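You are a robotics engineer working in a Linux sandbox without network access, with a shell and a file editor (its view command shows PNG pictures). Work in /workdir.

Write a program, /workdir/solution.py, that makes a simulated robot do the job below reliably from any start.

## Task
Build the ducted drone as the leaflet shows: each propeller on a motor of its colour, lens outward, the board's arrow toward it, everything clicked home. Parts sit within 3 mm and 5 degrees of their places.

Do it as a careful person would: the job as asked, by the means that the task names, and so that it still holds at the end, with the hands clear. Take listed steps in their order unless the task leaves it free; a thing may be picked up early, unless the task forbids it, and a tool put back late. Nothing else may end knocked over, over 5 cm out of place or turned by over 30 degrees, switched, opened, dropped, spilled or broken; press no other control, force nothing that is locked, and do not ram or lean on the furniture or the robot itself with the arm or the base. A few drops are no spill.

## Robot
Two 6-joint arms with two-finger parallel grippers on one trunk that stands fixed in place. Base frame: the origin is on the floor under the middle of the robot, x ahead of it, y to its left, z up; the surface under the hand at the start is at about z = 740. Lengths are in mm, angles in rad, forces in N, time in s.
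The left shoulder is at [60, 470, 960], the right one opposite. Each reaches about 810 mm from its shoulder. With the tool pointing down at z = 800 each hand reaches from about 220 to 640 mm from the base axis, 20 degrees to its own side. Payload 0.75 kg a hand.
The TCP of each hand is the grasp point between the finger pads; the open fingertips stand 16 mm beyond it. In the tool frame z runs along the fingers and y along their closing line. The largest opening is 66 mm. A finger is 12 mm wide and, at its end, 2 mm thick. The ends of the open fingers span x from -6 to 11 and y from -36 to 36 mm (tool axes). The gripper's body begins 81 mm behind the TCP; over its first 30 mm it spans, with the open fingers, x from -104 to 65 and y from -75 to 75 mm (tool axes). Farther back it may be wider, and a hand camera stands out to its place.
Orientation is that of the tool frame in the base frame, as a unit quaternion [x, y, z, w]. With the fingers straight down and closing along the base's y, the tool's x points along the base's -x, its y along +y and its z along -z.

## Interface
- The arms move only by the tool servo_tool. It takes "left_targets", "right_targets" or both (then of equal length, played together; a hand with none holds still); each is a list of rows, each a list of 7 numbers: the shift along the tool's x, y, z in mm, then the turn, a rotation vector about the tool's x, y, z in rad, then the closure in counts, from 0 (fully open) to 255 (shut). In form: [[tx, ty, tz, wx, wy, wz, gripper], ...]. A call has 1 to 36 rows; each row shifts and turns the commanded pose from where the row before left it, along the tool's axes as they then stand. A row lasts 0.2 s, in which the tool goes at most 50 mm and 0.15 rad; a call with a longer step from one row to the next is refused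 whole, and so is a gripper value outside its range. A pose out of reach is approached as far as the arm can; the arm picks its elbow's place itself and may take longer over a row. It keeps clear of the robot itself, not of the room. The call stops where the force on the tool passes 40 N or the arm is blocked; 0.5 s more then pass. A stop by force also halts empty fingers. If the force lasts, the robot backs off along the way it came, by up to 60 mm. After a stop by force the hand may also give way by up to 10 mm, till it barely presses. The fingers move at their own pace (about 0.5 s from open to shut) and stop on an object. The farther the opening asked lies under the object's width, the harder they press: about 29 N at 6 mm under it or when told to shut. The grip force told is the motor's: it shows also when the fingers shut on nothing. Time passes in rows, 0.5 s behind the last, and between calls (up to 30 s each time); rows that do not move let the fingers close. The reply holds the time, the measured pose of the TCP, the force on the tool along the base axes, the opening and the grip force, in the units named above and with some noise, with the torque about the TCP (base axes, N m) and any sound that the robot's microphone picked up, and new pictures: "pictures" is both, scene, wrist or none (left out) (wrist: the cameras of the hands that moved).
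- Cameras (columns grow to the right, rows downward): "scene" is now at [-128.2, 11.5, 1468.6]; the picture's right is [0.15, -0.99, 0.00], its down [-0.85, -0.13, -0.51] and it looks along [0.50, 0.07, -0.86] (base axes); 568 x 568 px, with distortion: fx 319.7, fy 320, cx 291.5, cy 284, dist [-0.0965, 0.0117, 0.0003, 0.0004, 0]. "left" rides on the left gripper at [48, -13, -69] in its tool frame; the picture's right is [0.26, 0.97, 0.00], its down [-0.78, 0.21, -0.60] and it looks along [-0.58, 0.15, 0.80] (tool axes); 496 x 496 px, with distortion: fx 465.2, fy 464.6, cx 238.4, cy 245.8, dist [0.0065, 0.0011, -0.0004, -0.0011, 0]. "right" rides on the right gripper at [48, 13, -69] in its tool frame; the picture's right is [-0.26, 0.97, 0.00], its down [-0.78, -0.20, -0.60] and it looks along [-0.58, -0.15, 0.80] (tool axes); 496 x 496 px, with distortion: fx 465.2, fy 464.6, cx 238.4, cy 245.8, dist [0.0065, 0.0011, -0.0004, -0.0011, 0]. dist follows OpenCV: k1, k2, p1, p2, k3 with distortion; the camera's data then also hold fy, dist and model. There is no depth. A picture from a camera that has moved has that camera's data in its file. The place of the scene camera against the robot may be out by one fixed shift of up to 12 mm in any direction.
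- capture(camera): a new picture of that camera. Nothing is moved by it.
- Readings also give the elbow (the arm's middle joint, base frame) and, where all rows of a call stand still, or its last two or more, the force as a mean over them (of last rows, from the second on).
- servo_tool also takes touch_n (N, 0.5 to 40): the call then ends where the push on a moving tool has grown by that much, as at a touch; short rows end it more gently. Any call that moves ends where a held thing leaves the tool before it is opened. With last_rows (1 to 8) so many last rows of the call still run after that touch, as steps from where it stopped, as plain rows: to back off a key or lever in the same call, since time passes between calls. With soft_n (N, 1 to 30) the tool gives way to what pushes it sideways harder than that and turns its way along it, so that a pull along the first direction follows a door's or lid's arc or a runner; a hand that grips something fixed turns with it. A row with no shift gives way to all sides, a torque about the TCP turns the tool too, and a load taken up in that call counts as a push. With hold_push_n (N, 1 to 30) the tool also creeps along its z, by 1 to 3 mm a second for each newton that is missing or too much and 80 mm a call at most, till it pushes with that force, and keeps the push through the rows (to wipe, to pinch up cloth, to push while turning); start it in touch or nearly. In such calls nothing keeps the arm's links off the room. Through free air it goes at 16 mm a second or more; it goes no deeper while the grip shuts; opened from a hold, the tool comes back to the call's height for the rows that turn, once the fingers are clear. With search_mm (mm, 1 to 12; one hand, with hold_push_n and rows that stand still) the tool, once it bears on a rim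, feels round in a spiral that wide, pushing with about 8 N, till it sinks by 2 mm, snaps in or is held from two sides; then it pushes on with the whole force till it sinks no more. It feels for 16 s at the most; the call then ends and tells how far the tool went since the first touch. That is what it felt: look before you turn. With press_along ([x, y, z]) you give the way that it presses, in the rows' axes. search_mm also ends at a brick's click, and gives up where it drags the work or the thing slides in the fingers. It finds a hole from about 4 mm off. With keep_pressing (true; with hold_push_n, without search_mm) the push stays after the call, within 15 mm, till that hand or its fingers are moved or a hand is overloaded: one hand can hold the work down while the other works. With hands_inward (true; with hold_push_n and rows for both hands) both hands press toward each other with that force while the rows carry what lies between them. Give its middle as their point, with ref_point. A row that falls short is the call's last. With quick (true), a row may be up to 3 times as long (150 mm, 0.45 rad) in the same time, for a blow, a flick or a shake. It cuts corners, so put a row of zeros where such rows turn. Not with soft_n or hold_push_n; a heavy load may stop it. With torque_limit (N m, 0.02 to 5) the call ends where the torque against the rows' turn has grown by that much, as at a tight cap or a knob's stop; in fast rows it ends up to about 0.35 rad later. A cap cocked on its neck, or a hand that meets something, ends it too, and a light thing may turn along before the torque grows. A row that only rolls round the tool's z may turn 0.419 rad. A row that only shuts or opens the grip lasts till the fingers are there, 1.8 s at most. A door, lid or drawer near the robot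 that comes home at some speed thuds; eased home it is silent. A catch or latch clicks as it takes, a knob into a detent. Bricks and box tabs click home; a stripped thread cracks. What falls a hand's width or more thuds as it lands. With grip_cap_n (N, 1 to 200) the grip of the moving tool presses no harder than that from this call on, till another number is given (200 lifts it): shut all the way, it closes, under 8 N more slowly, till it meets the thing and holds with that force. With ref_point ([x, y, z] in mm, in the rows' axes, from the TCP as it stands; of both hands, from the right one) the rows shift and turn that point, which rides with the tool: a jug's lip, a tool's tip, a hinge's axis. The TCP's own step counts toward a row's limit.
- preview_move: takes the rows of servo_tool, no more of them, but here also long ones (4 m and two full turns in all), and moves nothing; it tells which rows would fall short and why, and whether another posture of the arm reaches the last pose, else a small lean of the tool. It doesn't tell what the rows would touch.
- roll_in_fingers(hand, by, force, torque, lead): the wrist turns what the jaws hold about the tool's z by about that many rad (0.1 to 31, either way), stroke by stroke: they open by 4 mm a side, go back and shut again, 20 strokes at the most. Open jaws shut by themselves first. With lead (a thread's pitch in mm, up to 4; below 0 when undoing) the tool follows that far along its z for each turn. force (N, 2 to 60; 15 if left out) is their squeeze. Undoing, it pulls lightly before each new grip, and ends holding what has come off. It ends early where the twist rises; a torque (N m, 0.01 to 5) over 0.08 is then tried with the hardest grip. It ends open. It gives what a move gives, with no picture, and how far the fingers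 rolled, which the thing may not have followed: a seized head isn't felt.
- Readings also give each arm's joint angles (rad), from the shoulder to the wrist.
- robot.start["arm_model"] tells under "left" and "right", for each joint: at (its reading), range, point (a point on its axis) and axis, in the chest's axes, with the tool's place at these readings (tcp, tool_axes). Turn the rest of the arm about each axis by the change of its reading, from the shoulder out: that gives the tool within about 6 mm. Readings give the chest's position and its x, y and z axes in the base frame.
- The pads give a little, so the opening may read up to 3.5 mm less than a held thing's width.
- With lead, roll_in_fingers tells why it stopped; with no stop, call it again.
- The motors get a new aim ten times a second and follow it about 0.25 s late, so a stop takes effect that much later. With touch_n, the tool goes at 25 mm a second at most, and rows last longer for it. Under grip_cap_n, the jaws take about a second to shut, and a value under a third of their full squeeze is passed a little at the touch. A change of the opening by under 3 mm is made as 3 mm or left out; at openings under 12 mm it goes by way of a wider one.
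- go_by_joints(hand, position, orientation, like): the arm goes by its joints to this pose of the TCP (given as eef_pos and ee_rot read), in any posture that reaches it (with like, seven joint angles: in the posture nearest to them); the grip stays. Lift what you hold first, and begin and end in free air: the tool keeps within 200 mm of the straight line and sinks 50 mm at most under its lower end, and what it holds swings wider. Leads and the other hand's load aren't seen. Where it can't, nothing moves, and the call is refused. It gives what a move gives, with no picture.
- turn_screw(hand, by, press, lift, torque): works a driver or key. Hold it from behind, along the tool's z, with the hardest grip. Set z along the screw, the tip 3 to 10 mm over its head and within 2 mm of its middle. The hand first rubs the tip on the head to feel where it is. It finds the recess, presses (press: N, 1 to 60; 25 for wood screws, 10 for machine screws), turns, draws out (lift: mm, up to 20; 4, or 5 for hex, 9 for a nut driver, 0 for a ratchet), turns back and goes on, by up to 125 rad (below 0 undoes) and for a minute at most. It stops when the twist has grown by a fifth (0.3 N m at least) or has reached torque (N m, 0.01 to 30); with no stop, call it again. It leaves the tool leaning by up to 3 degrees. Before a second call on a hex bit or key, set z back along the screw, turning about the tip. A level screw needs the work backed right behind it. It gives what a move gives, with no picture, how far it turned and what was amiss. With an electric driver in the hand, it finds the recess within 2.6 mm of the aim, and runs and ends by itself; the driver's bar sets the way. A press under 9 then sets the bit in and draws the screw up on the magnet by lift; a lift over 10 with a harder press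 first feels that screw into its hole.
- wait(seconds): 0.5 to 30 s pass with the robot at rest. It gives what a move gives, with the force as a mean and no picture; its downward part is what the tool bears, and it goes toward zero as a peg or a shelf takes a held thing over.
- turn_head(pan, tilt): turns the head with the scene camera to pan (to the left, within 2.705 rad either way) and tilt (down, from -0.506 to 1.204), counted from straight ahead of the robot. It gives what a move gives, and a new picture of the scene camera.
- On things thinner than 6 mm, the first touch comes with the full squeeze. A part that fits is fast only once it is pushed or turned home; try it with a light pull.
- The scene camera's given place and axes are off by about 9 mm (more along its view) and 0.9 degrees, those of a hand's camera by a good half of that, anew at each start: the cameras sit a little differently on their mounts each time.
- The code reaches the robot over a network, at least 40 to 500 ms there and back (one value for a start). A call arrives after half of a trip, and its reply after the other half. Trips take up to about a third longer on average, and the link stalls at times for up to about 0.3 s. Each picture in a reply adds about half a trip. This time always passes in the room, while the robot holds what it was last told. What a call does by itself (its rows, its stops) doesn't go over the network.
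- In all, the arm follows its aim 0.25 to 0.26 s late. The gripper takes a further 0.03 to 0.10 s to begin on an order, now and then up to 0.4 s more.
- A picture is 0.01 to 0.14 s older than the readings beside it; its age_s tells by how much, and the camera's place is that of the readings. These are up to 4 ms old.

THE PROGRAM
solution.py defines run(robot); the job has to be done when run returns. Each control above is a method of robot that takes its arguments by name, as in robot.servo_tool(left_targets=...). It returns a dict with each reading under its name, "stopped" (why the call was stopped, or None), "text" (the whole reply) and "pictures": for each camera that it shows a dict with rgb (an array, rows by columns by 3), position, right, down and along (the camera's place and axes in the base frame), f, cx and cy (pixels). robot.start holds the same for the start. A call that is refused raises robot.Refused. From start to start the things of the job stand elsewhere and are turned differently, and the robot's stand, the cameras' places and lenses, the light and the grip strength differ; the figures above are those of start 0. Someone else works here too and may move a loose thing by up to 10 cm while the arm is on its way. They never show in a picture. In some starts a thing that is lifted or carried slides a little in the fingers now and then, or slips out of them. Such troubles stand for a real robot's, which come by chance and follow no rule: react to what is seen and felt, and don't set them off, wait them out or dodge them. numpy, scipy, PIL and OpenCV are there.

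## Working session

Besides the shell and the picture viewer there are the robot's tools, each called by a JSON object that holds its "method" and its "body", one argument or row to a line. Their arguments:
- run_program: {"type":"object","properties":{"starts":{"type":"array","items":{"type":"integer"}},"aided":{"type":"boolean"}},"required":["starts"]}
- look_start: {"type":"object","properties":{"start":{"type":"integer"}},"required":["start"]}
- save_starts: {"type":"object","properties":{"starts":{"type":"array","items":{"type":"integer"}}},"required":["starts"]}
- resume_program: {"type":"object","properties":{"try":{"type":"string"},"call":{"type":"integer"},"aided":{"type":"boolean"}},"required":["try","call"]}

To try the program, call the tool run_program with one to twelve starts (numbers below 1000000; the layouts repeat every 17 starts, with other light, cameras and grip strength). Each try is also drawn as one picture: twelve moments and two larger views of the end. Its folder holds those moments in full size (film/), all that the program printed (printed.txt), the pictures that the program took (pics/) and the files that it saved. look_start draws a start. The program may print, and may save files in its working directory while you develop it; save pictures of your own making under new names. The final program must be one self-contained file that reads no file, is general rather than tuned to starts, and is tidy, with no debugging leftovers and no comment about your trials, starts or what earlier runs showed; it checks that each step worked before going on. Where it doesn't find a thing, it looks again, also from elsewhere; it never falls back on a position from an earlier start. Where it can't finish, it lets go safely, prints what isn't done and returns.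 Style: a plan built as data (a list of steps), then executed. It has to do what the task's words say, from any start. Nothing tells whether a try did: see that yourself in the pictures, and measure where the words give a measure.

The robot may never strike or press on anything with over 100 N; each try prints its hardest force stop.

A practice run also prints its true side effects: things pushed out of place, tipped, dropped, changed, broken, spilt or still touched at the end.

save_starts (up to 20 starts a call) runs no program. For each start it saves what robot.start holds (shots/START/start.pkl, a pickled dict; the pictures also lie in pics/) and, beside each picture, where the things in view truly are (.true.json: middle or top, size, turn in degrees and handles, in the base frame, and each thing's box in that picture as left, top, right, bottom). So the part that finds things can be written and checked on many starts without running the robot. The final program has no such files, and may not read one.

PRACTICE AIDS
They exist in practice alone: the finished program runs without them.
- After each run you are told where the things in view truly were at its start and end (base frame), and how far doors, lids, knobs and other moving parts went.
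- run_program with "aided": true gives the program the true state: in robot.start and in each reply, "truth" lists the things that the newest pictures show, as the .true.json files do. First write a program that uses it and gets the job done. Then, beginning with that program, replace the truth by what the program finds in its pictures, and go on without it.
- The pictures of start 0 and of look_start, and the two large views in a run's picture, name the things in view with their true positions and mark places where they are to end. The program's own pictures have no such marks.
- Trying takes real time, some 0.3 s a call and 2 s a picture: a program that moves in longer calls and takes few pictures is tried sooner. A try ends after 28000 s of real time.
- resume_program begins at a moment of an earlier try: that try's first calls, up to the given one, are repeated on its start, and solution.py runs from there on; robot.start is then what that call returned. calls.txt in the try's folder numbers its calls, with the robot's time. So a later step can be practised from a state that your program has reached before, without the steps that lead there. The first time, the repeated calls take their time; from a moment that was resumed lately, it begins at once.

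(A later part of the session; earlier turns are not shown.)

```bash
cd /workdir; cat src/f_choosing.py src/h_job.py
```

```text
# ====================================================================== choosing grasps and places
Transfer = namedtuple('Transfer', 'cost arm grasp target')
NO_TRANSFER = Transfer(np.inf, None, None, None)


def room(tip, grasp, gap, points):
    """Roughly how far the nearest of these points is from the hand, leaving out what lies between the pads."""
    x, y, z = apply(inv(tip), points).T
    y, back = np.abs(y), -z
    finger = np.max([x - 5 - 0.2 * back, 0.94 * (-x - 5 - 0.36 * back), 0.91 * (y - gap / 2 - 1.7 - 0.45 * back), 2 * z + 2], axis=0)
    finger = np.where(y < grasp.width / 2 + 2, np.maximum(finger, 58 - back), finger)
    camera = np.max([x - 64, -x - 34, y - 75, 66 - back], axis=0)
    body = np.max([x - 64, -x - 107, y - 75, 97 - back], axis=0)
    return min(finger.min(initial=99), min(camera.min(initial=99), body.min(initial=99)) / 2.5)


def hand_cloud(gap):
    """Points all over a hand, in its own frame."""
    return join([fingers_shape(gap), box(20, 22, -100, -68, PLAIN).at(44), box(85, 75, -160, -97, PLAIN).at(-22)]).cloud()


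def crowding(tip, grasp, gap, points):
    """The cost of a hand being close to the table or to these points."""
    table = apply(tip, [(64, 0, -66), (64, 75, -97), (64, -75, -97), (-107, 75, -97), (-107, -75, -97)])[:, 2].min() - TABLE
    free = min(room(tip, grasp, gap, points[np.abs(points - tip[:3, 3]).max(1) < 170]), table / 3)
    return np.inf if free < -0.5 else 3 * max(4 - free, 0) ** 2


def tips_of(grasps):
    return np.array([grasp.tip for grasp in grasps])


def effort(arm, poses, grasps):
    """The cost of each grasp of a part at each of these poses, for the arm alone."""
    tips = np.array(poses)[:, None] @ tips_of(grasps)
    steep = np.clip(0.7 + tips[..., 2, 2], 0, None)
    return np.where(steep > 0, np.inf, arm.strain(tips) + 0.3 * arm.strain(raised(tips, 60)))


def grasp_costs(grasps):
    return np.array([grasp.cost for grasp in grasps])


def release_gap(grasp):
    return min(grasp.width + 11, 66)


class Chooser:
    """Chooses grasps, hands and places from what the world knows."""

    def __init__(self, world):
        self.world = world

    def obstacles(self, *but):
        return np.vstack([apply(thing.pose, thing.cloud) for thing in self.world.known(*but) if thing.holder is None])

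    def transfer(self, thing, grasps, targets, extra=0.0, without=None):
        """The best empty hand, grasp and target for taking a thing from where it is to one of these poses."""
        points, best, arms = self.obstacles(thing, without), NO_TRANSFER, self.world.empty_arms()
        if not (len(arms) and len(targets)):
            return best
        here = np.vstack([points, apply(thing.pose, thing.cloud)]) if thing.kind is CHASSIS else points
        costs = np.array([effort(arm, [thing.pose], grasps) + effort(arm, targets, grasps) for arm in arms])
        costs += grasp_costs(grasps) + np.reshape(extra, (-1, 1)) + [8 * thing.tried.count(grasp) for grasp in grasps]
        at_pick = {}
        for a, t, g in np.transpose(np.unravel_index(np.argsort(costs, axis=None)[:3000], costs.shape)):
            cost, grasp = costs[a, t, g], grasps[g]
            if cost >= best.cost:
                break
            if g not in at_pick:
                at_pick[g] = crowding(thing.pose @ grasp.tip, grasp, grasp.gap, here)
            if cost + at_pick[g] < best.cost:
                cost += at_pick[g] + crowding(targets[t] @ grasp.tip, grasp, release_gap(grasp), points)
                if cost < best.cost:
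                    best = Transfer(cost, arms[a], grasp, targets[t])
        return best

    def placing(self, thing, targets, extra=0.0):
        """The best of these poses for the hand that holds a thing to take it to."""
        arm, points = thing.holder, self.obstacles(thing)
        grasp = Grasp(inv(thing.local), arm.grasp.width, release_gap(arm.grasp), 0)
        costs, best = effort(arm, targets, [grasp])[:, 0] + extra, NO_TRANSFER
        for i in np.argsort(costs)[:60]:
            if costs[i] < best.cost:
                cost = costs[i] + crowding(targets[i] @ grasp.tip, grasp, grasp.gap, points)
                best = min(best, Transfer(cost, arm, grasp, targets[i]), key=lambda transfer: transfer.cost)
        return best

    def meeting(self, thing, giver, taker, seats):
        """Where in the air one hand should hold out a part, and by which grasp the other takes it on to a seat."""
        held, grasps = inv(thing.local), thing.kind.grasps
        hand = apply(held, hand_cloud(giver.gap))
        clash = np.array([room(grasp.tip, grasp, grasp.gap, hand) for grasp in grasps])
        clash = np.where(clash < 1.5, np.inf, np.clip(12 - clash, 0, None) * 2) + grasp_costs(grasps)
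        clash += effort(taker, seats, grasps).min(0)
        grasps, clash = [grasps[i] for i in np.argsort(clash)[:60]], np.sort(clash)[:60]
        poses = np.array([pose(rz(np.radians(toward)) @ ry(np.radians(tilt)) @ rz(np.radians(roll)), (x, y, TABLE + 130))
                          for x, y in itertools.product((260, 330), (-70, 0, 70)) for toward in range(0, 360, 20)
                          for tilt in (30, 45, 60, 75, 90) for roll in ROUND])
        giving = giver.strain(poses @ held) + giver.strain(poses @ held @ flat(z=-50)) + 100 * np.clip((poses @ held)[:, 2, 2], 0, None)
        poses, giving = poses[np.argsort(giving)[:3000]], np.sort(giving)[:3000]
        tips = poses[:, None] @ tips_of(grasps)
        costs = giving[:, None] + taker.strain(tips) + taker.strain(tips @ flat(z=-65)) + clash
        costs += 8 * (np.abs(tips[..., 2, 2] + 0.75) + np.abs((poses @ held)[:, 2, 2:3] + 0.75))
        p, g = np.unravel_index(np.argmin(costs), costs.shape)
        return Transfer(costs[p, g], taker, grasps[g], poses[p]) if np.isfinite(costs[p, g]) else NO_TRANSFER

    def clear_height(self, load, start, goal):
        """How high the fingertips must be for a load to pass over everything between two poses."""
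        points, a, b = self.obstacles(load), start[:2, 3], goal[:2, 3]
        along = np.clip((points[:, :2] - a) @ (b - a) / (length(b - a) ** 2 + 1e-6), 0, 1)
        near = np.linalg.norm(points[:, :2] - a - along[:, None] * (b - a), axis=1) < 2 * load.kind.radius + 30
        hang = max(tip[2, 3] - apply(tip @ load.local, load.cloud)[:, 2].min() for tip in (start, goal))
        return points[near, 2].max(initial=TABLE + 33) + 22 + max(hang, 0)

    def free_map(self, things):
        """For each cell of the plan view, the distance to the nearest of these things or to the table's edge."""
        taken = GRID[..., 0] < self.world.edge[0] * GRID[..., 1] + self.world.edge[1] - 12
        for thing in things:
            points = thing.cloud[thing.cloud[:, 2] > 6] if thing in self.world.trays else thing.cloud
            taken[cells(apply(thing.pose, points))] = True
        return ndimage.distance_transform_edt(~taken) * CELL

    def rest_places(self, thing, avoid=()):
        """Poses in which a thing could be put down clear of everything, and the cost of each."""
        world, kind = self.world, thing.kind
        free = self.free_map(world.known(thing))
        for point in avoid:
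            free = np.minimum(free, np.linalg.norm(GRID - point[:2], axis=2) - 45)
        far = max(apply(tray.pose, tray.cloud)[:, 0].max() for tray in world.trays)
        spots, free = GRID[::8, ::8].reshape(-1, 2), free[::8, ::8].ravel() - kind.radius
        costs = np.linalg.norm(spots - thing.middle[:2], axis=1) / 30 + np.clip(30 - free, 0, None)
        costs += np.min([np.abs(np.linalg.norm(spots - arm.shoulder[:2], axis=1) - 440) for arm in world.arms], axis=0) / 10
        costs[(free < 6) | (spots[:, 0] > far) | (spots[:, 0] < world.edge[1] + kind.radius + 25)] = np.inf
        up = -thing.local[2, :3] if thing.holder else thing.pose[2, :3]
        rolls = kind is ANTENNA and abs(up[2]) < 0.7
        level = pose(righting(up * (1, 1, 0) if rolls else max(kind.rests, key=lambda rest: rest[2] @ up)[2]))
        level[:3, 3] = -apply(level, kind.middle) * (1, 1, 0) - apply(level, kind.mesh.points)[:, 2].min() * UP
        chosen = [i for i in np.argsort(costs)[:60] if costs[i] < np.inf]
        poses = [flat(*spots[i], world.floor(np.r_[spots[i], TABLE]), yaw) @ level for i in chosen for yaw in range(0, 360, 30)]
        return poses, np.repeat(costs[chosen], 12)

    def taking(self, thing, seats, without=None):
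        """The best way to take a part: toward its seats if it stands upright, else just up into the air."""
        if thing.pose[2, 2] > 0.7:
            return self.transfer(thing, thing.kind.grasps, seats, without=without)
        return self.transfer(thing, thing.kind.holds, [raised(thing.pose, 60)], without=without)

    def clearing(self, thing, avoid):
        """The best way to put a thing down away from these points."""
        return self.transfer(thing, thing.kind.holds, *self.rest_places(thing, avoid))

    def detour(self, thing, seats):
        """The best way to put a thing down where a hand can take it on to one of its seats."""
        poses, costs = self.rest_places(thing)
        grasps = thing.kind.grasps
        if not poses or thing.pose[2, 2] < 0.7:
            return NO_TRANSFER
        onward = [(effort(arm, poses, grasps) + effort(arm, seats, grasps).min(0) + grasp_costs(grasps)).min(1)
                  for arm in self.world.arms]
        return self.transfer(thing, thing.kind.holds, poses, costs + np.min(onward, axis=0))

    def preparation(self, thing, seats):
        """What to move first, and how, so that a part is easier to take: the part itself or a neighbour."""
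        options = [(thing, self.detour(thing, seats))]
        for other in self.world.known(thing, self.world.chassis, *self.world.trays):
            if length(other.middle - thing.middle) < other.kind.radius + thing.kind.radius + 70:
                cost = self.taking(thing, seats, without=other).cost
                if cost < 60:
                    away = self.clearing(other, [thing.middle])
                    options.append((other, away._replace(cost=away.cost + cost)))
        return min(options, key=lambda option: option[1].cost)

    def awkwardness(self, poses):
        """How hard the drone would be to build with the chassis at each of these poses."""
        right, left = self.world.arms

        def stretch(arm, point):
            out = np.linalg.norm((poses @ np.r_[point, 0, 1])[:, :2] - arm.shoulder[:2], axis=1)
            return np.clip(out - 560, 0, None) / 20 + np.clip(out - 640, 0, None) ** 2 / 100

        cost = stretch(left, (TAIL, 0)) * 2 + sum(stretch(right, motor) + 0.7 * stretch(left, motor) for motor in MOTORS)
        for kind, seat in (BOARD, flat(z=DECK)), (CAMERA, flat(NOSE, z=DECK)), (CANOPY, flat(z=DECK)), (BATTERY, flat(z=POCKET)):
            cost += np.minimum((effort(right, poses @ seat, kind.grasps) + grasp_costs(kind.grasps)).min(1), 80)
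        return cost

    def workplace(self):
        """Where to slide the chassis: the transfer, how much easier it makes the work, and what lies in the way."""
        world, chassis = self.world, self.world.chassis
        (x, y), yaw = chassis.middle[:2], heading(chassis.pose[:3, 0])
        goals = np.array(list(itertools.product(np.arange(280, 480, 10), np.arange(-150, 150, 10), yaw + np.arange(-45, 46, 15))))
        loose = world.known(chassis, *world.trays)
        steps = np.linspace(0, 1, 15)[:, None, None] * (goals - (x, y, yaw)) + (x, y, yaw)
        turned = np.exp(1j * np.radians(steps[..., 2:])) * np.array([a + 1j * b for a, b in [*MOTORS, (35, 0), (-35, 0)]])
        discs = np.stack([steps[..., :1] + turned.real, steps[..., 1:2] + turned.imag], -1)

        def clearance(things):
            free = self.free_map(things)[cells(discs)].min(2) - 43
            return np.minimum(free[-1], (free + np.maximum(8 - free[0], 0) * np.linspace(1, 0, 15)[:, None]).min(0))

        free, blocked = clearance(world.trays), [(thing, clearance([thing]) < 5) for thing in loose if length(thing.middle - chassis.middle) < 400]
        usable = np.nonzero(free > 5)[0]
        poses = np.array([flat(a, b, TABLE, turn) for a, b, turn in goals[usable]] + [chassis.pose])
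        costs = self.awkwardness(poses)
        extra = (np.clip(18 - free, 0, None) * 0.6 + np.abs(goals[:, 2] - yaw) / 15 + sum(15 * hit for _, hit in blocked))[usable]
        best = np.argsort(costs[:-1] + extra)[:40]
        if not len(best):
            return NO_TRANSFER, 0.0, [], []
        transfer = self.transfer(chassis, CHASSIS.grasps, poses[best], 2 * (costs[best] + extra[best]))
        if transfer.arm is None:
            return transfer, 0.0, [], []
        i = best[np.argmin(np.abs(poses[best] - transfer.target).sum((1, 2)))]
        swept = discs[:, usable[i]].reshape(-1, 2)
        note('workplace', describe(transfer.target), transfer.arm.side, 'cost %.0f from %.0f free %.0f' % (costs[i], costs[-1], free[usable[i]]))  # dev
        return transfer, costs[-1] - costs[i], [thing for thing, hit in blocked if hit[usable[i]]], swept

    def viewpoint(self, arm, point, distance):
        """A pose in which the hand's camera has a point in the middle of its picture, or None."""
        offset = arm.mount[:3, 3] + distance * arm.mount[:3, 2]
        leans, tips = [], []
        for yaw, lean in itertools.product(range(0, 360, 15), (-12, 0, 12, 24)):
            tip = pointing_down(point, yaw, lean) @ flat(*-offset)
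            leans.append(abs(lean + 6) / 3)
            tips.append(raised(tip, max(TABLE + 85 - tip[2, 3], 0)))
        costs = arm.strain(np.array(tips)) + leans + 3 * np.abs(arm.solve(np.array(tips))[:, 5])
        return tips[np.nanargmin(costs)] if np.isfinite(costs).any() else None


def cells(points):
    """The indices in the plan view of these points."""
    index = np.clip(np.round((points[..., :2] - GRID[0, 0]) / CELL).astype(int), 0, np.array(GRID.shape[:2]) - 1)
    return index[..., 0], index[..., 1]


# ====================================================================== the job
class Builder(Hands):
    """The steps of the job. Each can be begun again after a setback."""

    def survey(self):
        world = self.world
        for arm in world.arms:
            world.track(arm, arm.fingers, ())
            arm.jump(self.home(arm))
        self.overview()
        world.measure_edge()
        for thing in sorted(world.things.values(), key=lambda thing: -thing.kind.radius * (thing.kind.blob > 40 or thing is world.chassis)):
            if thing.guess is None:
                tray = world.trays[thing.kind is DUCT]
                if thing is not world.chassis and tray.guess is not None and thing not in world.trays:
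                    thing.last = tray.middle
                self.found_from_overview(thing)
        world.orient_tray()
        self.locate(world.chassis)

    def place_chassis(self):
        chassis = self.world.chassis
        self.locate(chassis)
        transfer, gain, blockers, swept = self.chooser.workplace()
        if gain > 15:
            for thing in blockers:
                self.carry(thing, self.chooser.clearing(thing, swept))
            self.slide(transfer)
        chassis.last = chassis.middle

    def seats(self, seat):
        return self.world.chassis.pose @ np.array([seat.pose @ flat(degrees=turn) for turn in seat.turns])

    def fetch(self, thing, seat):
        """Get a part into a hand, after moving it or a neighbour to a better place if need be."""
        taking = self.chooser.taking(thing, self.seats(seat))
        note('taking', thing.name, taking.cost, taking.arm and taking.arm.side)  # dev
        if taking.cost > 60:
            first, move = self.chooser.preparation(thing, self.seats(seat))
            note('  prepare', first.name, move.cost, move.arm and describe(move.target))  # dev
            if move.cost < taking.cost:
                self.carry(first, move)
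                taking = self.chooser.taking(thing, self.seats(seat))
        if taking.arm is None:
            self.see(self.view(thing.middle, 150), thing)
            raise Setback(f'no hand can take the {thing.name}')
        self.pick(taking.arm, thing, taking.grasp)

    def nearest(self, thing, seat):
        """The seat, turned the way that the part lies."""
        now = heading((inv(self.world.chassis.pose) @ thing.pose)[:3, 0])
        turn = now if len(seat.turns) > 2 else min(seat.turns, key=lambda turn: abs((turn - now + 180) % 360 - 180))
        return seat._replace(pose=seat.pose @ flat(degrees=turn))

    def lies_in(self, thing, seat, height):
        """Whether a part lies in its seat, at most so high over its place."""
        off = self.misfit(thing, self.nearest(thing, seat))
        return thing.holder is None and length(off[3:5]) < 3 and off[5] < height and length(off[:3]) < np.radians(1.5 + 1.2 * height)

    def fit(self, name, seat):
        world = self.world
        thing, chassis = world.things[name], world.chassis
        for arm in world.arms:
            if world.held(arm) not in (None, thing):
                self.set_aside(arm)
        if chassis.guess is None or length((chassis.middle - chassis.last)[:2]) > 25:
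            self.place_chassis()
        self.locate(thing)
        lies_in = self.lies_in(thing, seat, 6)
        if thing.clicks is None or not lies_in:
            thing.clicks = world.clicks
        if not lies_in:
            if thing.holder is None:
                self.fetch(thing, seat)
            if thing.holder.grasp not in thing.kind.grasps:
                self.hand_over(thing, self.seats(seat))
            arm = thing.holder
            target = self.chooser.placing(thing, self.seats(seat)).target
            if target is None:
                self.set_aside(arm)
                raise Setback(f'the hand cannot take the {name} to its seat as it holds it')
            self.insert(arm, thing, seat._replace(pose=inv(chassis.pose) @ target))
            if world.clicks == thing.clicks:
                self.press(arm, thing.middle, (11, 17, 23) if seat.clicks and thing.kind is not DUCT else (7,))
            self.let_go(arm)
        if seat.clicks and world.clicks == thing.clicks:
            self.push_home(thing)
        self.check(thing, seat)
        if seat.clicks and world.clicks == thing.clicks:
            raise Setback(f'the {name} did not click')
        world.mount(thing, self.nearest(thing, seat).pose)

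    def check(self, thing, seat):
        """See that a part is in its seat, in the picture taken on letting go or else in a better one."""
        world, height = self.world, 3.5 if seat.clicks else 2
        for arm in world.arms:
            if (arm.sees(thing.middle, 40) and world.track(arm, world.chassis) and world.track(arm, thing)
                    and self.lies_in(thing, seat, height)):
                note('  checked', self.misfit(thing, self.nearest(thing, seat)) * DEG)  # dev
                return
        world.allow_move(thing, 1, 1)
        self.see(self.view(thing.middle, 150), world.chassis, thing)
        note('  checked again', self.misfit(thing, self.nearest(thing, seat)) * DEG)  # dev
        if not self.lies_in(thing, seat, height):
            raise Setback(f'the {thing.name} is not in its seat')

    def recover(self):
        """After a setback: find out what the hands still hold, and lift them clear."""
        for arm in self.world.arms:
            arm.look()
            thing = self.world.held(arm)
            if thing and not arm.grasp.fits(arm.gap):
                thing.lose()
                thing = arm.grasp = None
            if thing and thing.clicks is not None and self.world.clicks > thing.clicks:
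                self.let_go(arm)
            if thing is None and arm.closure == 255:
                arm.relax()
                arm.set_gap(min(arm.gap + 12, 66))
            arm.move(*self.above(arm, arm.tip, TABLE + 70) or [arm.tip], speed=8, still=1, look=True)

    def clear_hands(self):
        """Put down what the hands still hold and take them away from the work."""
        for arm in self.world.arms:
            if self.world.held(arm):
                self.set_aside(arm)
            self.park(arm)

    def attempt(self, title, action, arguments):
        """Carry out a step, beginning it again after each setback. True if it is done."""
        note('STEP', title, 'time %.0f' % (CALLS[-1][2]['time'] if CALLS else 0))  # dev
        for number in range(ATTEMPTS):
            try:
                if number:
                    self.recover()
                action(self, *arguments)
                return True
            except Exception as trouble:
                note('SETBACK', trouble, '' if isinstance(trouble, Setback) else traceback.format_exc())  # dev
                print(len(CALLS), end=' ')  # dev
                print(f'Setback on the way to {title}: {trouble}')
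        return False


ATTEMPTS = 5
PLAN = [('look over the table', Builder.survey, ()),
        ('slide the chassis within easy reach', Builder.place_chassis, ()),
        ('fit the flight board', Builder.fit, ('flight board', Seat(flat(z=DECK), 11, (0,), False))),
        ('fit the nose camera', Builder.fit, ('nose camera', Seat(flat(NOSE, z=DECK), 5.2, (0,), True))),
        ('fit the canopy', Builder.fit, ('canopy', Seat(flat(z=DECK), 11, ENDS, True))),
        ('fit the antenna', Builder.fit, ('antenna', Seat(flat(TAIL, z=DECK), 9, ROUND, True)))]
PLAN += [(f'fit {name}', Builder.fit, (name, Seat(flat(*motor, BELL_TOP), 7, ROUND, True)))
         for name, motor in zip(('pink propeller 1', 'green propeller 1', 'green propeller 2', 'pink propeller 2'), MOTORS)]
PLAN += [(f'fit duct {n}', Builder.fit, (f'duct {n}', Seat(flat(*motor, DECK), 20, ROUND, True))) for n, motor in enumerate(MOTORS, 1)]
PLAN += [('fit the battery', Builder.fit, ('battery', Seat(flat(z=POCKET), 7.2, ENDS, True)))]




def run(robot):
    builder, steps = Builder(robot), list(PLAN)
    OPT['b'] = builder  # dev
    while steps and builder.attempt(*steps[0]):
        steps.pop(0)
    builder.attempt('clear the hands', Builder.clear_hands, ())
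    print('Not done: ' + '; '.join(title for title, _, _ in steps) if steps else 'The drone is built.')
```

```bash
cd /workdir; cat src/g_skills.py devtail.py
```

```text
# ====================================================================== skills
Seat = namedtuple('Seat', 'pose entry turns clicks')


class Hands:
    """What the two hands can do: look, take, hand over, put down and press in."""

    def __init__(self, robot):
        self.world = World(robot)
        self.chooser = Chooser(self.world)

    def other(self, arm):
        return self.world.left if arm is self.world.right else self.world.right

    # ---- getting about
    @staticmethod
    def home(arm):
        return pointing_down((290, np.copysign(500, arm.shoulder[1]), 990), 0, 0)

    @staticmethod
    def above(arm, tip, height):
        """The pose straight over this one, as near to a height as the arm can take it; none if it is that high."""
        for rise in np.arange(height - tip[2, 3], 5, -10):
            if arm.allows(arm.solve(raised(tip, rise))):
                return [raised(tip, rise)]
        return []

    def park(self, arm):
        if length((arm.tip - self.home(arm))[:3, 3]) > 60:
            arm.move(*self.above(arm, arm.tip, TABLE + 130), self.home(arm))

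    def travel(self, arm, goal, alone=True):
        """Go to a pose over everything on the way, and take a picture there. A load is carried low and slowly."""
        if alone:
            self.park(self.other(arm))
        start, load, way = arm.tip, self.world.held(arm), []
        if (np.abs(twist(goal @ inv(start), start[:3, 3])) > (0.2, 0.2, 0.2, 20, 20, 500)).any():
            height = self.chooser.clear_height(load, start, goal) if load else TABLE + 115
            way = self.above(arm, start, height) + self.above(arm, goal, height)
        arm.move(*way, goal, speed=28 if load else 40, still=1, look=True)

    # ---- looking
    def overview(self, pan=0.0):
        for arm in self.world.arms:
            self.park(arm)
        self.world.head.look(pan, 0.95)

    def view(self, point, distance=190):
        """Turn the camera of the nearer empty hand on a point, and check what is known against its picture."""
        world = self.world
        for arm in sorted(world.empty_arms(), key=lambda arm: length(point - arm.shoulder)):
            tip = self.chooser.viewpoint(arm, point, distance)
            if tip is not None:
                arm.ask_gap(66)
                self.travel(arm, tip)
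                world.track(arm, arm.fingers, ())
                for thing in world.known():
                    if thing.holder is None and arm.sees(thing.middle, -thing.kind.radius):
                        world.track(arm, thing, ())
                return arm
        return None

    def found_by(self, eye, thing, near):
        return eye is not None and self.world.search(eye, thing, self.world.spots(eye, thing, near)[:3])

    def found_from_overview(self, thing):
        """Find a big thing in the scene picture, or a small one by a hand's camera where its colour shows there."""
        world = self.world
        if thing.kind.radius > 40 < thing.kind.blob or thing is world.chassis:
            if self.found_by(world.head, thing, thing.last):
                return True
        for spot in world.spots(world.head, thing, thing.last):
            if any(arm.sees(spot, 90) and self.found_by(arm, thing, spot) for arm in world.arms):
                return True
            if self.found_by(self.view(spot), thing, spot):
                return True
        return False

    def locate(self, thing):
        """Find a thing whose place is not known: in the newest pictures, from the head, then all over the table."""
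        if thing.guess is not None or any(arm.picture.fresh and self.found_by(arm, thing, thing.last) for arm in self.world.arms):
            return
        for pan in 0.0, np.copysign(0.5, thing.last[1]):
            self.overview(pan)
            if self.found_from_overview(thing):
                return
        points = [np.array([x, y, TABLE]) for x in (300, 460, 620) for y in range(-480, 481, 160)]
        for point in [thing.last] + sorted(points, key=lambda point: length(point - thing.last))[:10]:
            if self.found_by(self.view(point, 230), thing, point):
                return
        raise Setback(f'the {thing.name} is nowhere to be seen')

    def see(self, arm, *things):
        """Refine the poses of things from the arm's newest picture; a loose one that does not show is lost."""
        for thing in things:
            if self.world.track(arm, thing) is False:
                if thing.holder is None:
                    thing.lose()
                raise Setback(f'the {thing.name} is not where it was')

    def align(self, arm, goal, point, slack, things, rounds=3):
        """Correct and look till the hand is at goal(), which follows what is seen."""
        for _ in range(rounds):
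            if np.abs(twist(goal() @ inv(arm.tip), point()) / np.diag(slack) ** 0.5).max() < 1:
                return
            arm.trim(goal, point(), slack)
            arm.look()
            self.see(arm, *things)
            note('  align', twist(goal() @ inv(arm.tip), point()) * DEG)  # dev

    # ---- taking and putting down
    def grip(self, arm, thing, grasp):
        """Bring the open fingers round a thing, from above or, if the other hand holds it, head on, and shut them."""
        def tip(distance=0.0):
            goal = thing.pose @ grasp.tip
            return goal @ flat(z=-distance) if thing.holder else raised(goal, distance)

        def check():
            self.see(arm, thing)
            if thing.kind is not CHASSIS and self.world.tell_turn(arm, thing):
                raise Setback(f'the {thing.name} lies another way round')

        thing.tried.append(grasp)
        arm.ask_gap(66)
        self.travel(arm, tip(65), alone=thing.holder is None)
        self.world.track(arm, arm.fingers, ())
        check()
        arm.move(tip(28), speed=15, still=1, look=True)
        check()
        arm.ask_gap(grasp.gap)
        arm.trim(lambda: tip(28), tip(28)[:3, 3], spread(3, (2, 2, 5)))
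        arm.move(tip(2), speed=7, still=1, look=True)
        self.see(arm, thing)
        self.align(arm, tip, lambda: tip()[:3, 3], spread(2.5, 1.5), [thing], 2)
        arm.set_gap(0, look=grasp.skew > 0)
        note('grip', thing.name, 'gap', arm.gap, 'off', twist(inv(tip()) @ arm.tip, np.zeros(3)) * DEG)  # dev
        if not grasp.fits(arm.gap):
            raise Setback(f'the fingers did not close on the {thing.name} as they should')
        if grasp.skew:
            self.world.allow_move(thing, grasp.skew / 2, 3)
            self.world.track(arm, thing)

    @staticmethod
    def own(arm, thing, grasp):
        """From now on the thing goes with this hand, whose fingers have centred it."""
        aside = (inv(arm.tip) @ thing.pose @ grasp.tip)[1, 3]
        thing.put(arm.tip @ flat(y=-aside) @ inv(arm.tip) @ thing.pose, spread((2, 2, 3), (1, 0.5, 1)), arm)
        arm.grasp = grasp

    def pick(self, arm, thing, grasp):
        self.grip(arm, thing, grasp)
        self.own(arm, thing, grasp)
        arm.move(raised(arm.tip, 14), speed=5)
        arm.move(raised(arm.tip, 30), speed=15, still=1, look=True)
        self.see(arm, thing)

    def let_go(self, arm, gap=None):
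        """Stop pressing, open the fingers a little and rise."""
        thing = self.world.held(arm)
        arm.relax()
        if thing:
            thing.put(thing.pose, spread(2, 2))
        gap, arm.grasp = gap or release_gap(arm.grasp), None
        arm.set_gap(gap)
        arm.move(*self.above(arm, arm.tip, arm.tip[2, 3] + 30) or [arm.tip], speed=10, still=1, look=True)

    def put_down(self, arm, thing, target):
        self.travel(arm, raised(target, 25) @ inv(thing.local))
        self.world.track(arm, thing)
        arm.move(raised(target, -2) @ inv(thing.local), speed=5, trust=0, still=1)
        self.let_go(arm)
        self.see(arm, thing)

    def carry(self, thing, transfer):
        if transfer.arm is None:
            raise Setback(f'no hand can move the {thing.name}')
        self.pick(transfer.arm, thing, transfer.grasp)
        self.put_down(transfer.arm, thing, transfer.target)

    def set_aside(self, arm):
        """Put down what a hand holds, wherever there is room."""
        thing = self.world.held(arm)
        target = self.chooser.placing(thing, *self.chooser.rest_places(thing)).target
        if target is None:
            raise Setback(f'there is no place to put the {thing.name} down')
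        self.put_down(arm, thing, target)

    def hand_over(self, thing, seats):
        """Pass a part to the other hand, which takes it by one of its proper grasps."""
        giver, taker = thing.holder, self.other(thing.holder)
        cost, _, grasp, meeting = self.chooser.meeting(thing, giver, taker, seats)
        if grasp is None:
            self.set_aside(giver)
            raise Setback(f'the hands cannot pass the {thing.name} on')
        note('meeting', cost, describe(meeting))  # dev
        self.travel(giver, meeting @ inv(thing.local))
        self.see(giver, thing)
        self.grip(taker, thing, grasp)
        gap, giver.grasp = release_gap(giver.grasp) + 6, None
        self.own(taker, thing, grasp)
        giver.set_gap(gap)
        giver.move(giver.tip @ flat(z=-50), speed=10)
        self.park(giver)
        taker.look()
        self.see(taker, thing)

    def slide(self, transfer):
        """Take the chassis by a motor and slide it over the table."""
        arm, grasp, chassis = transfer.arm, transfer.grasp, self.world.chassis
        self.grip(arm, chassis, grasp)
        start, goal = raised(arm.tip, 3), transfer.target @ grasp.tip
        try:
            arm.move(start, raised(goal, start[2, 3] - goal[2, 3]), speed=14, still=1)
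        finally:
            end = arm.tip @ inv(grasp.tip)
            chassis.put(flat(*end[:2, 3], TABLE, heading(end[:3, 0])), spread((0.1, 0.1, 8), (5, 5, 0.3)))
        self.let_go(arm, grasp.gap)
        self.see(arm, chassis)

    # ---- fitting
    def misfit(self, thing, seat):
        """How a part is turned and shifted from a seat of the chassis, in the seat's axes."""
        return twist(inv(self.world.chassis.pose @ seat.pose) @ thing.pose, np.zeros(3))

    def insert(self, arm, thing, seat):
        """Lower a held part into its seat, as far as it goes under a light push."""
        world, chassis = self.world, self.world.chassis

        def tip(height):
            return chassis.pose @ raised(seat.pose, height) @ inv(thing.local)

        def poised():
            height = np.clip(self.misfit(thing, seat)[5] - seat.entry, 1.5, 8)
            return arm.tip_at(arm.swung(arm.solve(tip(seat.entry)), height))

        def look(height):
            if height < seat.entry:
                world.allow_move(chassis, 0.3, 0.5)
                arm.allow_flex()
            self.see(arm, thing, chassis)
            note('  went to', float(height), self.misfit(thing, seat) * DEG, arm.force)  # dev
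            return self.misfit(thing, seat)

        self.travel(arm, tip(seat.entry + 28))
        look(seat.entry + 28)
        for _ in range(5):
            arm.move(poised(), speed=7, still=1, look=True)
            look(seat.entry + 8)
            self.align(arm, poised, lambda: thing.pose[:3, 3], spread(1.2, (0.65, 0.65, 1.2)), [thing, chassis])
            drop = self.misfit(thing, seat)[5] - seat.entry + 3
            arm.follow([arm.swung(arm.q, -drop * share) for share in (0.3, 0.6, 0.8, 1)], trust=0, still=1, look=True)
            off = look(seat.entry - 3)
            for _ in range(3):
                if off[5] > seat.entry - 2 and length(off[3:5]) > 2.2:
                    break
                arm.move(tip(-1 if off[5] < seat.entry - 2 else off[5] - 5), speed=3, trust=0, still=1, look=True)
                before, off = off, look(0)
                depth = seat.entry - off[5]
                entered = depth > 1.5 and length(off[3:5]) < min(0.7 * depth, 3)
                if world.clicks > thing.clicks or (entered and (off[5] < 2.5 or before[5] - off[5] < 1)):
                    return
            arm.move(raised(arm.tip, seat.entry + 9 - off[5]), speed=5)
        raise Setback(f'the {thing.name} does not go into its seat')

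    def press(self, arm, point, forces):
        """Press harder and harder till a click is heard."""
        clicks = arm.clicks
        for force in forces:
            if arm.clicks == clicks and length(arm.force) < 33 and not arm.stopped:
                arm.press(point, force, still=1)
                note('  pressed', force, arm.tip[:3, 3], arm.force, arm.gap)  # dev

    def push_home(self, thing):
        """Press a part that lies in its seat with the empty fingers."""
        _, arm, push, _ = self.chooser.transfer(thing, thing.kind.pushes, [thing.pose])
        if arm is None:
            raise Setback(f'no hand can press on the {thing.name}')

        def tip(height):
            return raised(thing.pose @ push.tip, height)

        arm.ask_gap(66)
        self.travel(arm, tip(45))
        self.see(arm, self.world.chassis, thing)
        arm.ask_gap(push.gap)
        arm.move(tip(16), speed=8, still=1)
        arm.trim(lambda: tip(16), tip(16)[:3, 3], spread(2.5, (1.3, 1.3, 5)))
        arm.move(tip(-2), speed=4, trust=0, still=1)
        self.press(arm, arm.tip[:3, 3], (11, 17, 23, 29))
        self.let_go(arm, np.clip(push.gap, 20, 58))
        self.world.allow_move(thing, 0.5, 1)
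        self.world.allow_move(self.world.chassis, 0.5, 1)


# ---------------------------------------------------------------- development only
import pickle, time, sys, traceback, base64, zlib
np.set_printoptions(precision=2, suppress=True, linewidth=200)
DEG = np.array([57.3, 57.3, 57.3, 1, 1, 1]); DEBUG = {}; NOTES = []; DRAW = []; CALLS = []; OPT = dict(draw=False, echo=False, base=0)
def note(*a):
    s = '%3d ' % (len(CALLS) + OPT['base']) + ' '.join(('%.2f' % x if isinstance(x, float) else str(x)) for x in a); NOTES.append(s)
    if OPT['echo']: print(s)
def describe(T):
    return '(%.1f %.1f %.1f) yaw %.1f tilt %.1f' % (*T[:3, 3], heading(T[:3, 0] if abs(T[2, 2]) > 0.7 else T[:3, 2]), np.degrees(np.arccos(np.clip(T[2, 2], -1, 1))))
def report(eye, tag, *more):
    t, r = DEBUG['thing'], DEBUG['result']
    note('  ', tag, getattr(eye, 'side', 'head'), t.name, 'share %.2f hits %d odd %.1f blur %.0f/%d' % (r.share, r.hits, DEBUG['odd'], DEBUG.pop('blur', 0), DEBUG.pop('trials', 0)), DEBUG['res'] * (57.3, 57.3, 57.3, 1, 1, 1), describe(eye.camera @ r.pose), *more)
    if OPT['draw'] and 'outline' in DEBUG: DRAW.append((len(CALLS) + OPT['base'], t.name, tag, DEBUG['outline'], DEBUG['offset'], r.share))
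class Logged:
    def __init__(s, robot): s.robot, s.start, s.Refused = robot, robot.start, robot.Refused
    def __getattr__(s, name):
        def call(**kw):
            try: rep = getattr(s.robot, name)(**kw)
            except s.Refused as e:
                note('REFUSED', name, str(e)[:200]); CALLS.append((name, kw, str(e))); raise
            d = dict(rep); d['pictures'] = {n: {k: v for k, v in p.items() if k != 'rgb'} for n, p in rep.get('pictures', {}).items()}
            CALLS.append((name, kw, d))
            odd = [l for l in rep['text'].splitlines() if not l.startswith(('time', 'left', 'right', 'chest', 'head', 'stops so far', 'truth', 'taken'))]
            if odd: note('TEXT', ' | '.join(odd)[:300])
            return rep
        return call
def save_log(robot):
    if type(robot).__name__ == 'Replay': return
    open('notes.txt', 'w').write('\n'.join(NOTES) + '\n')
    pickle.dump(dict(start=robot.start, calls=CALLS), open('log.pkl', 'wb'))
```

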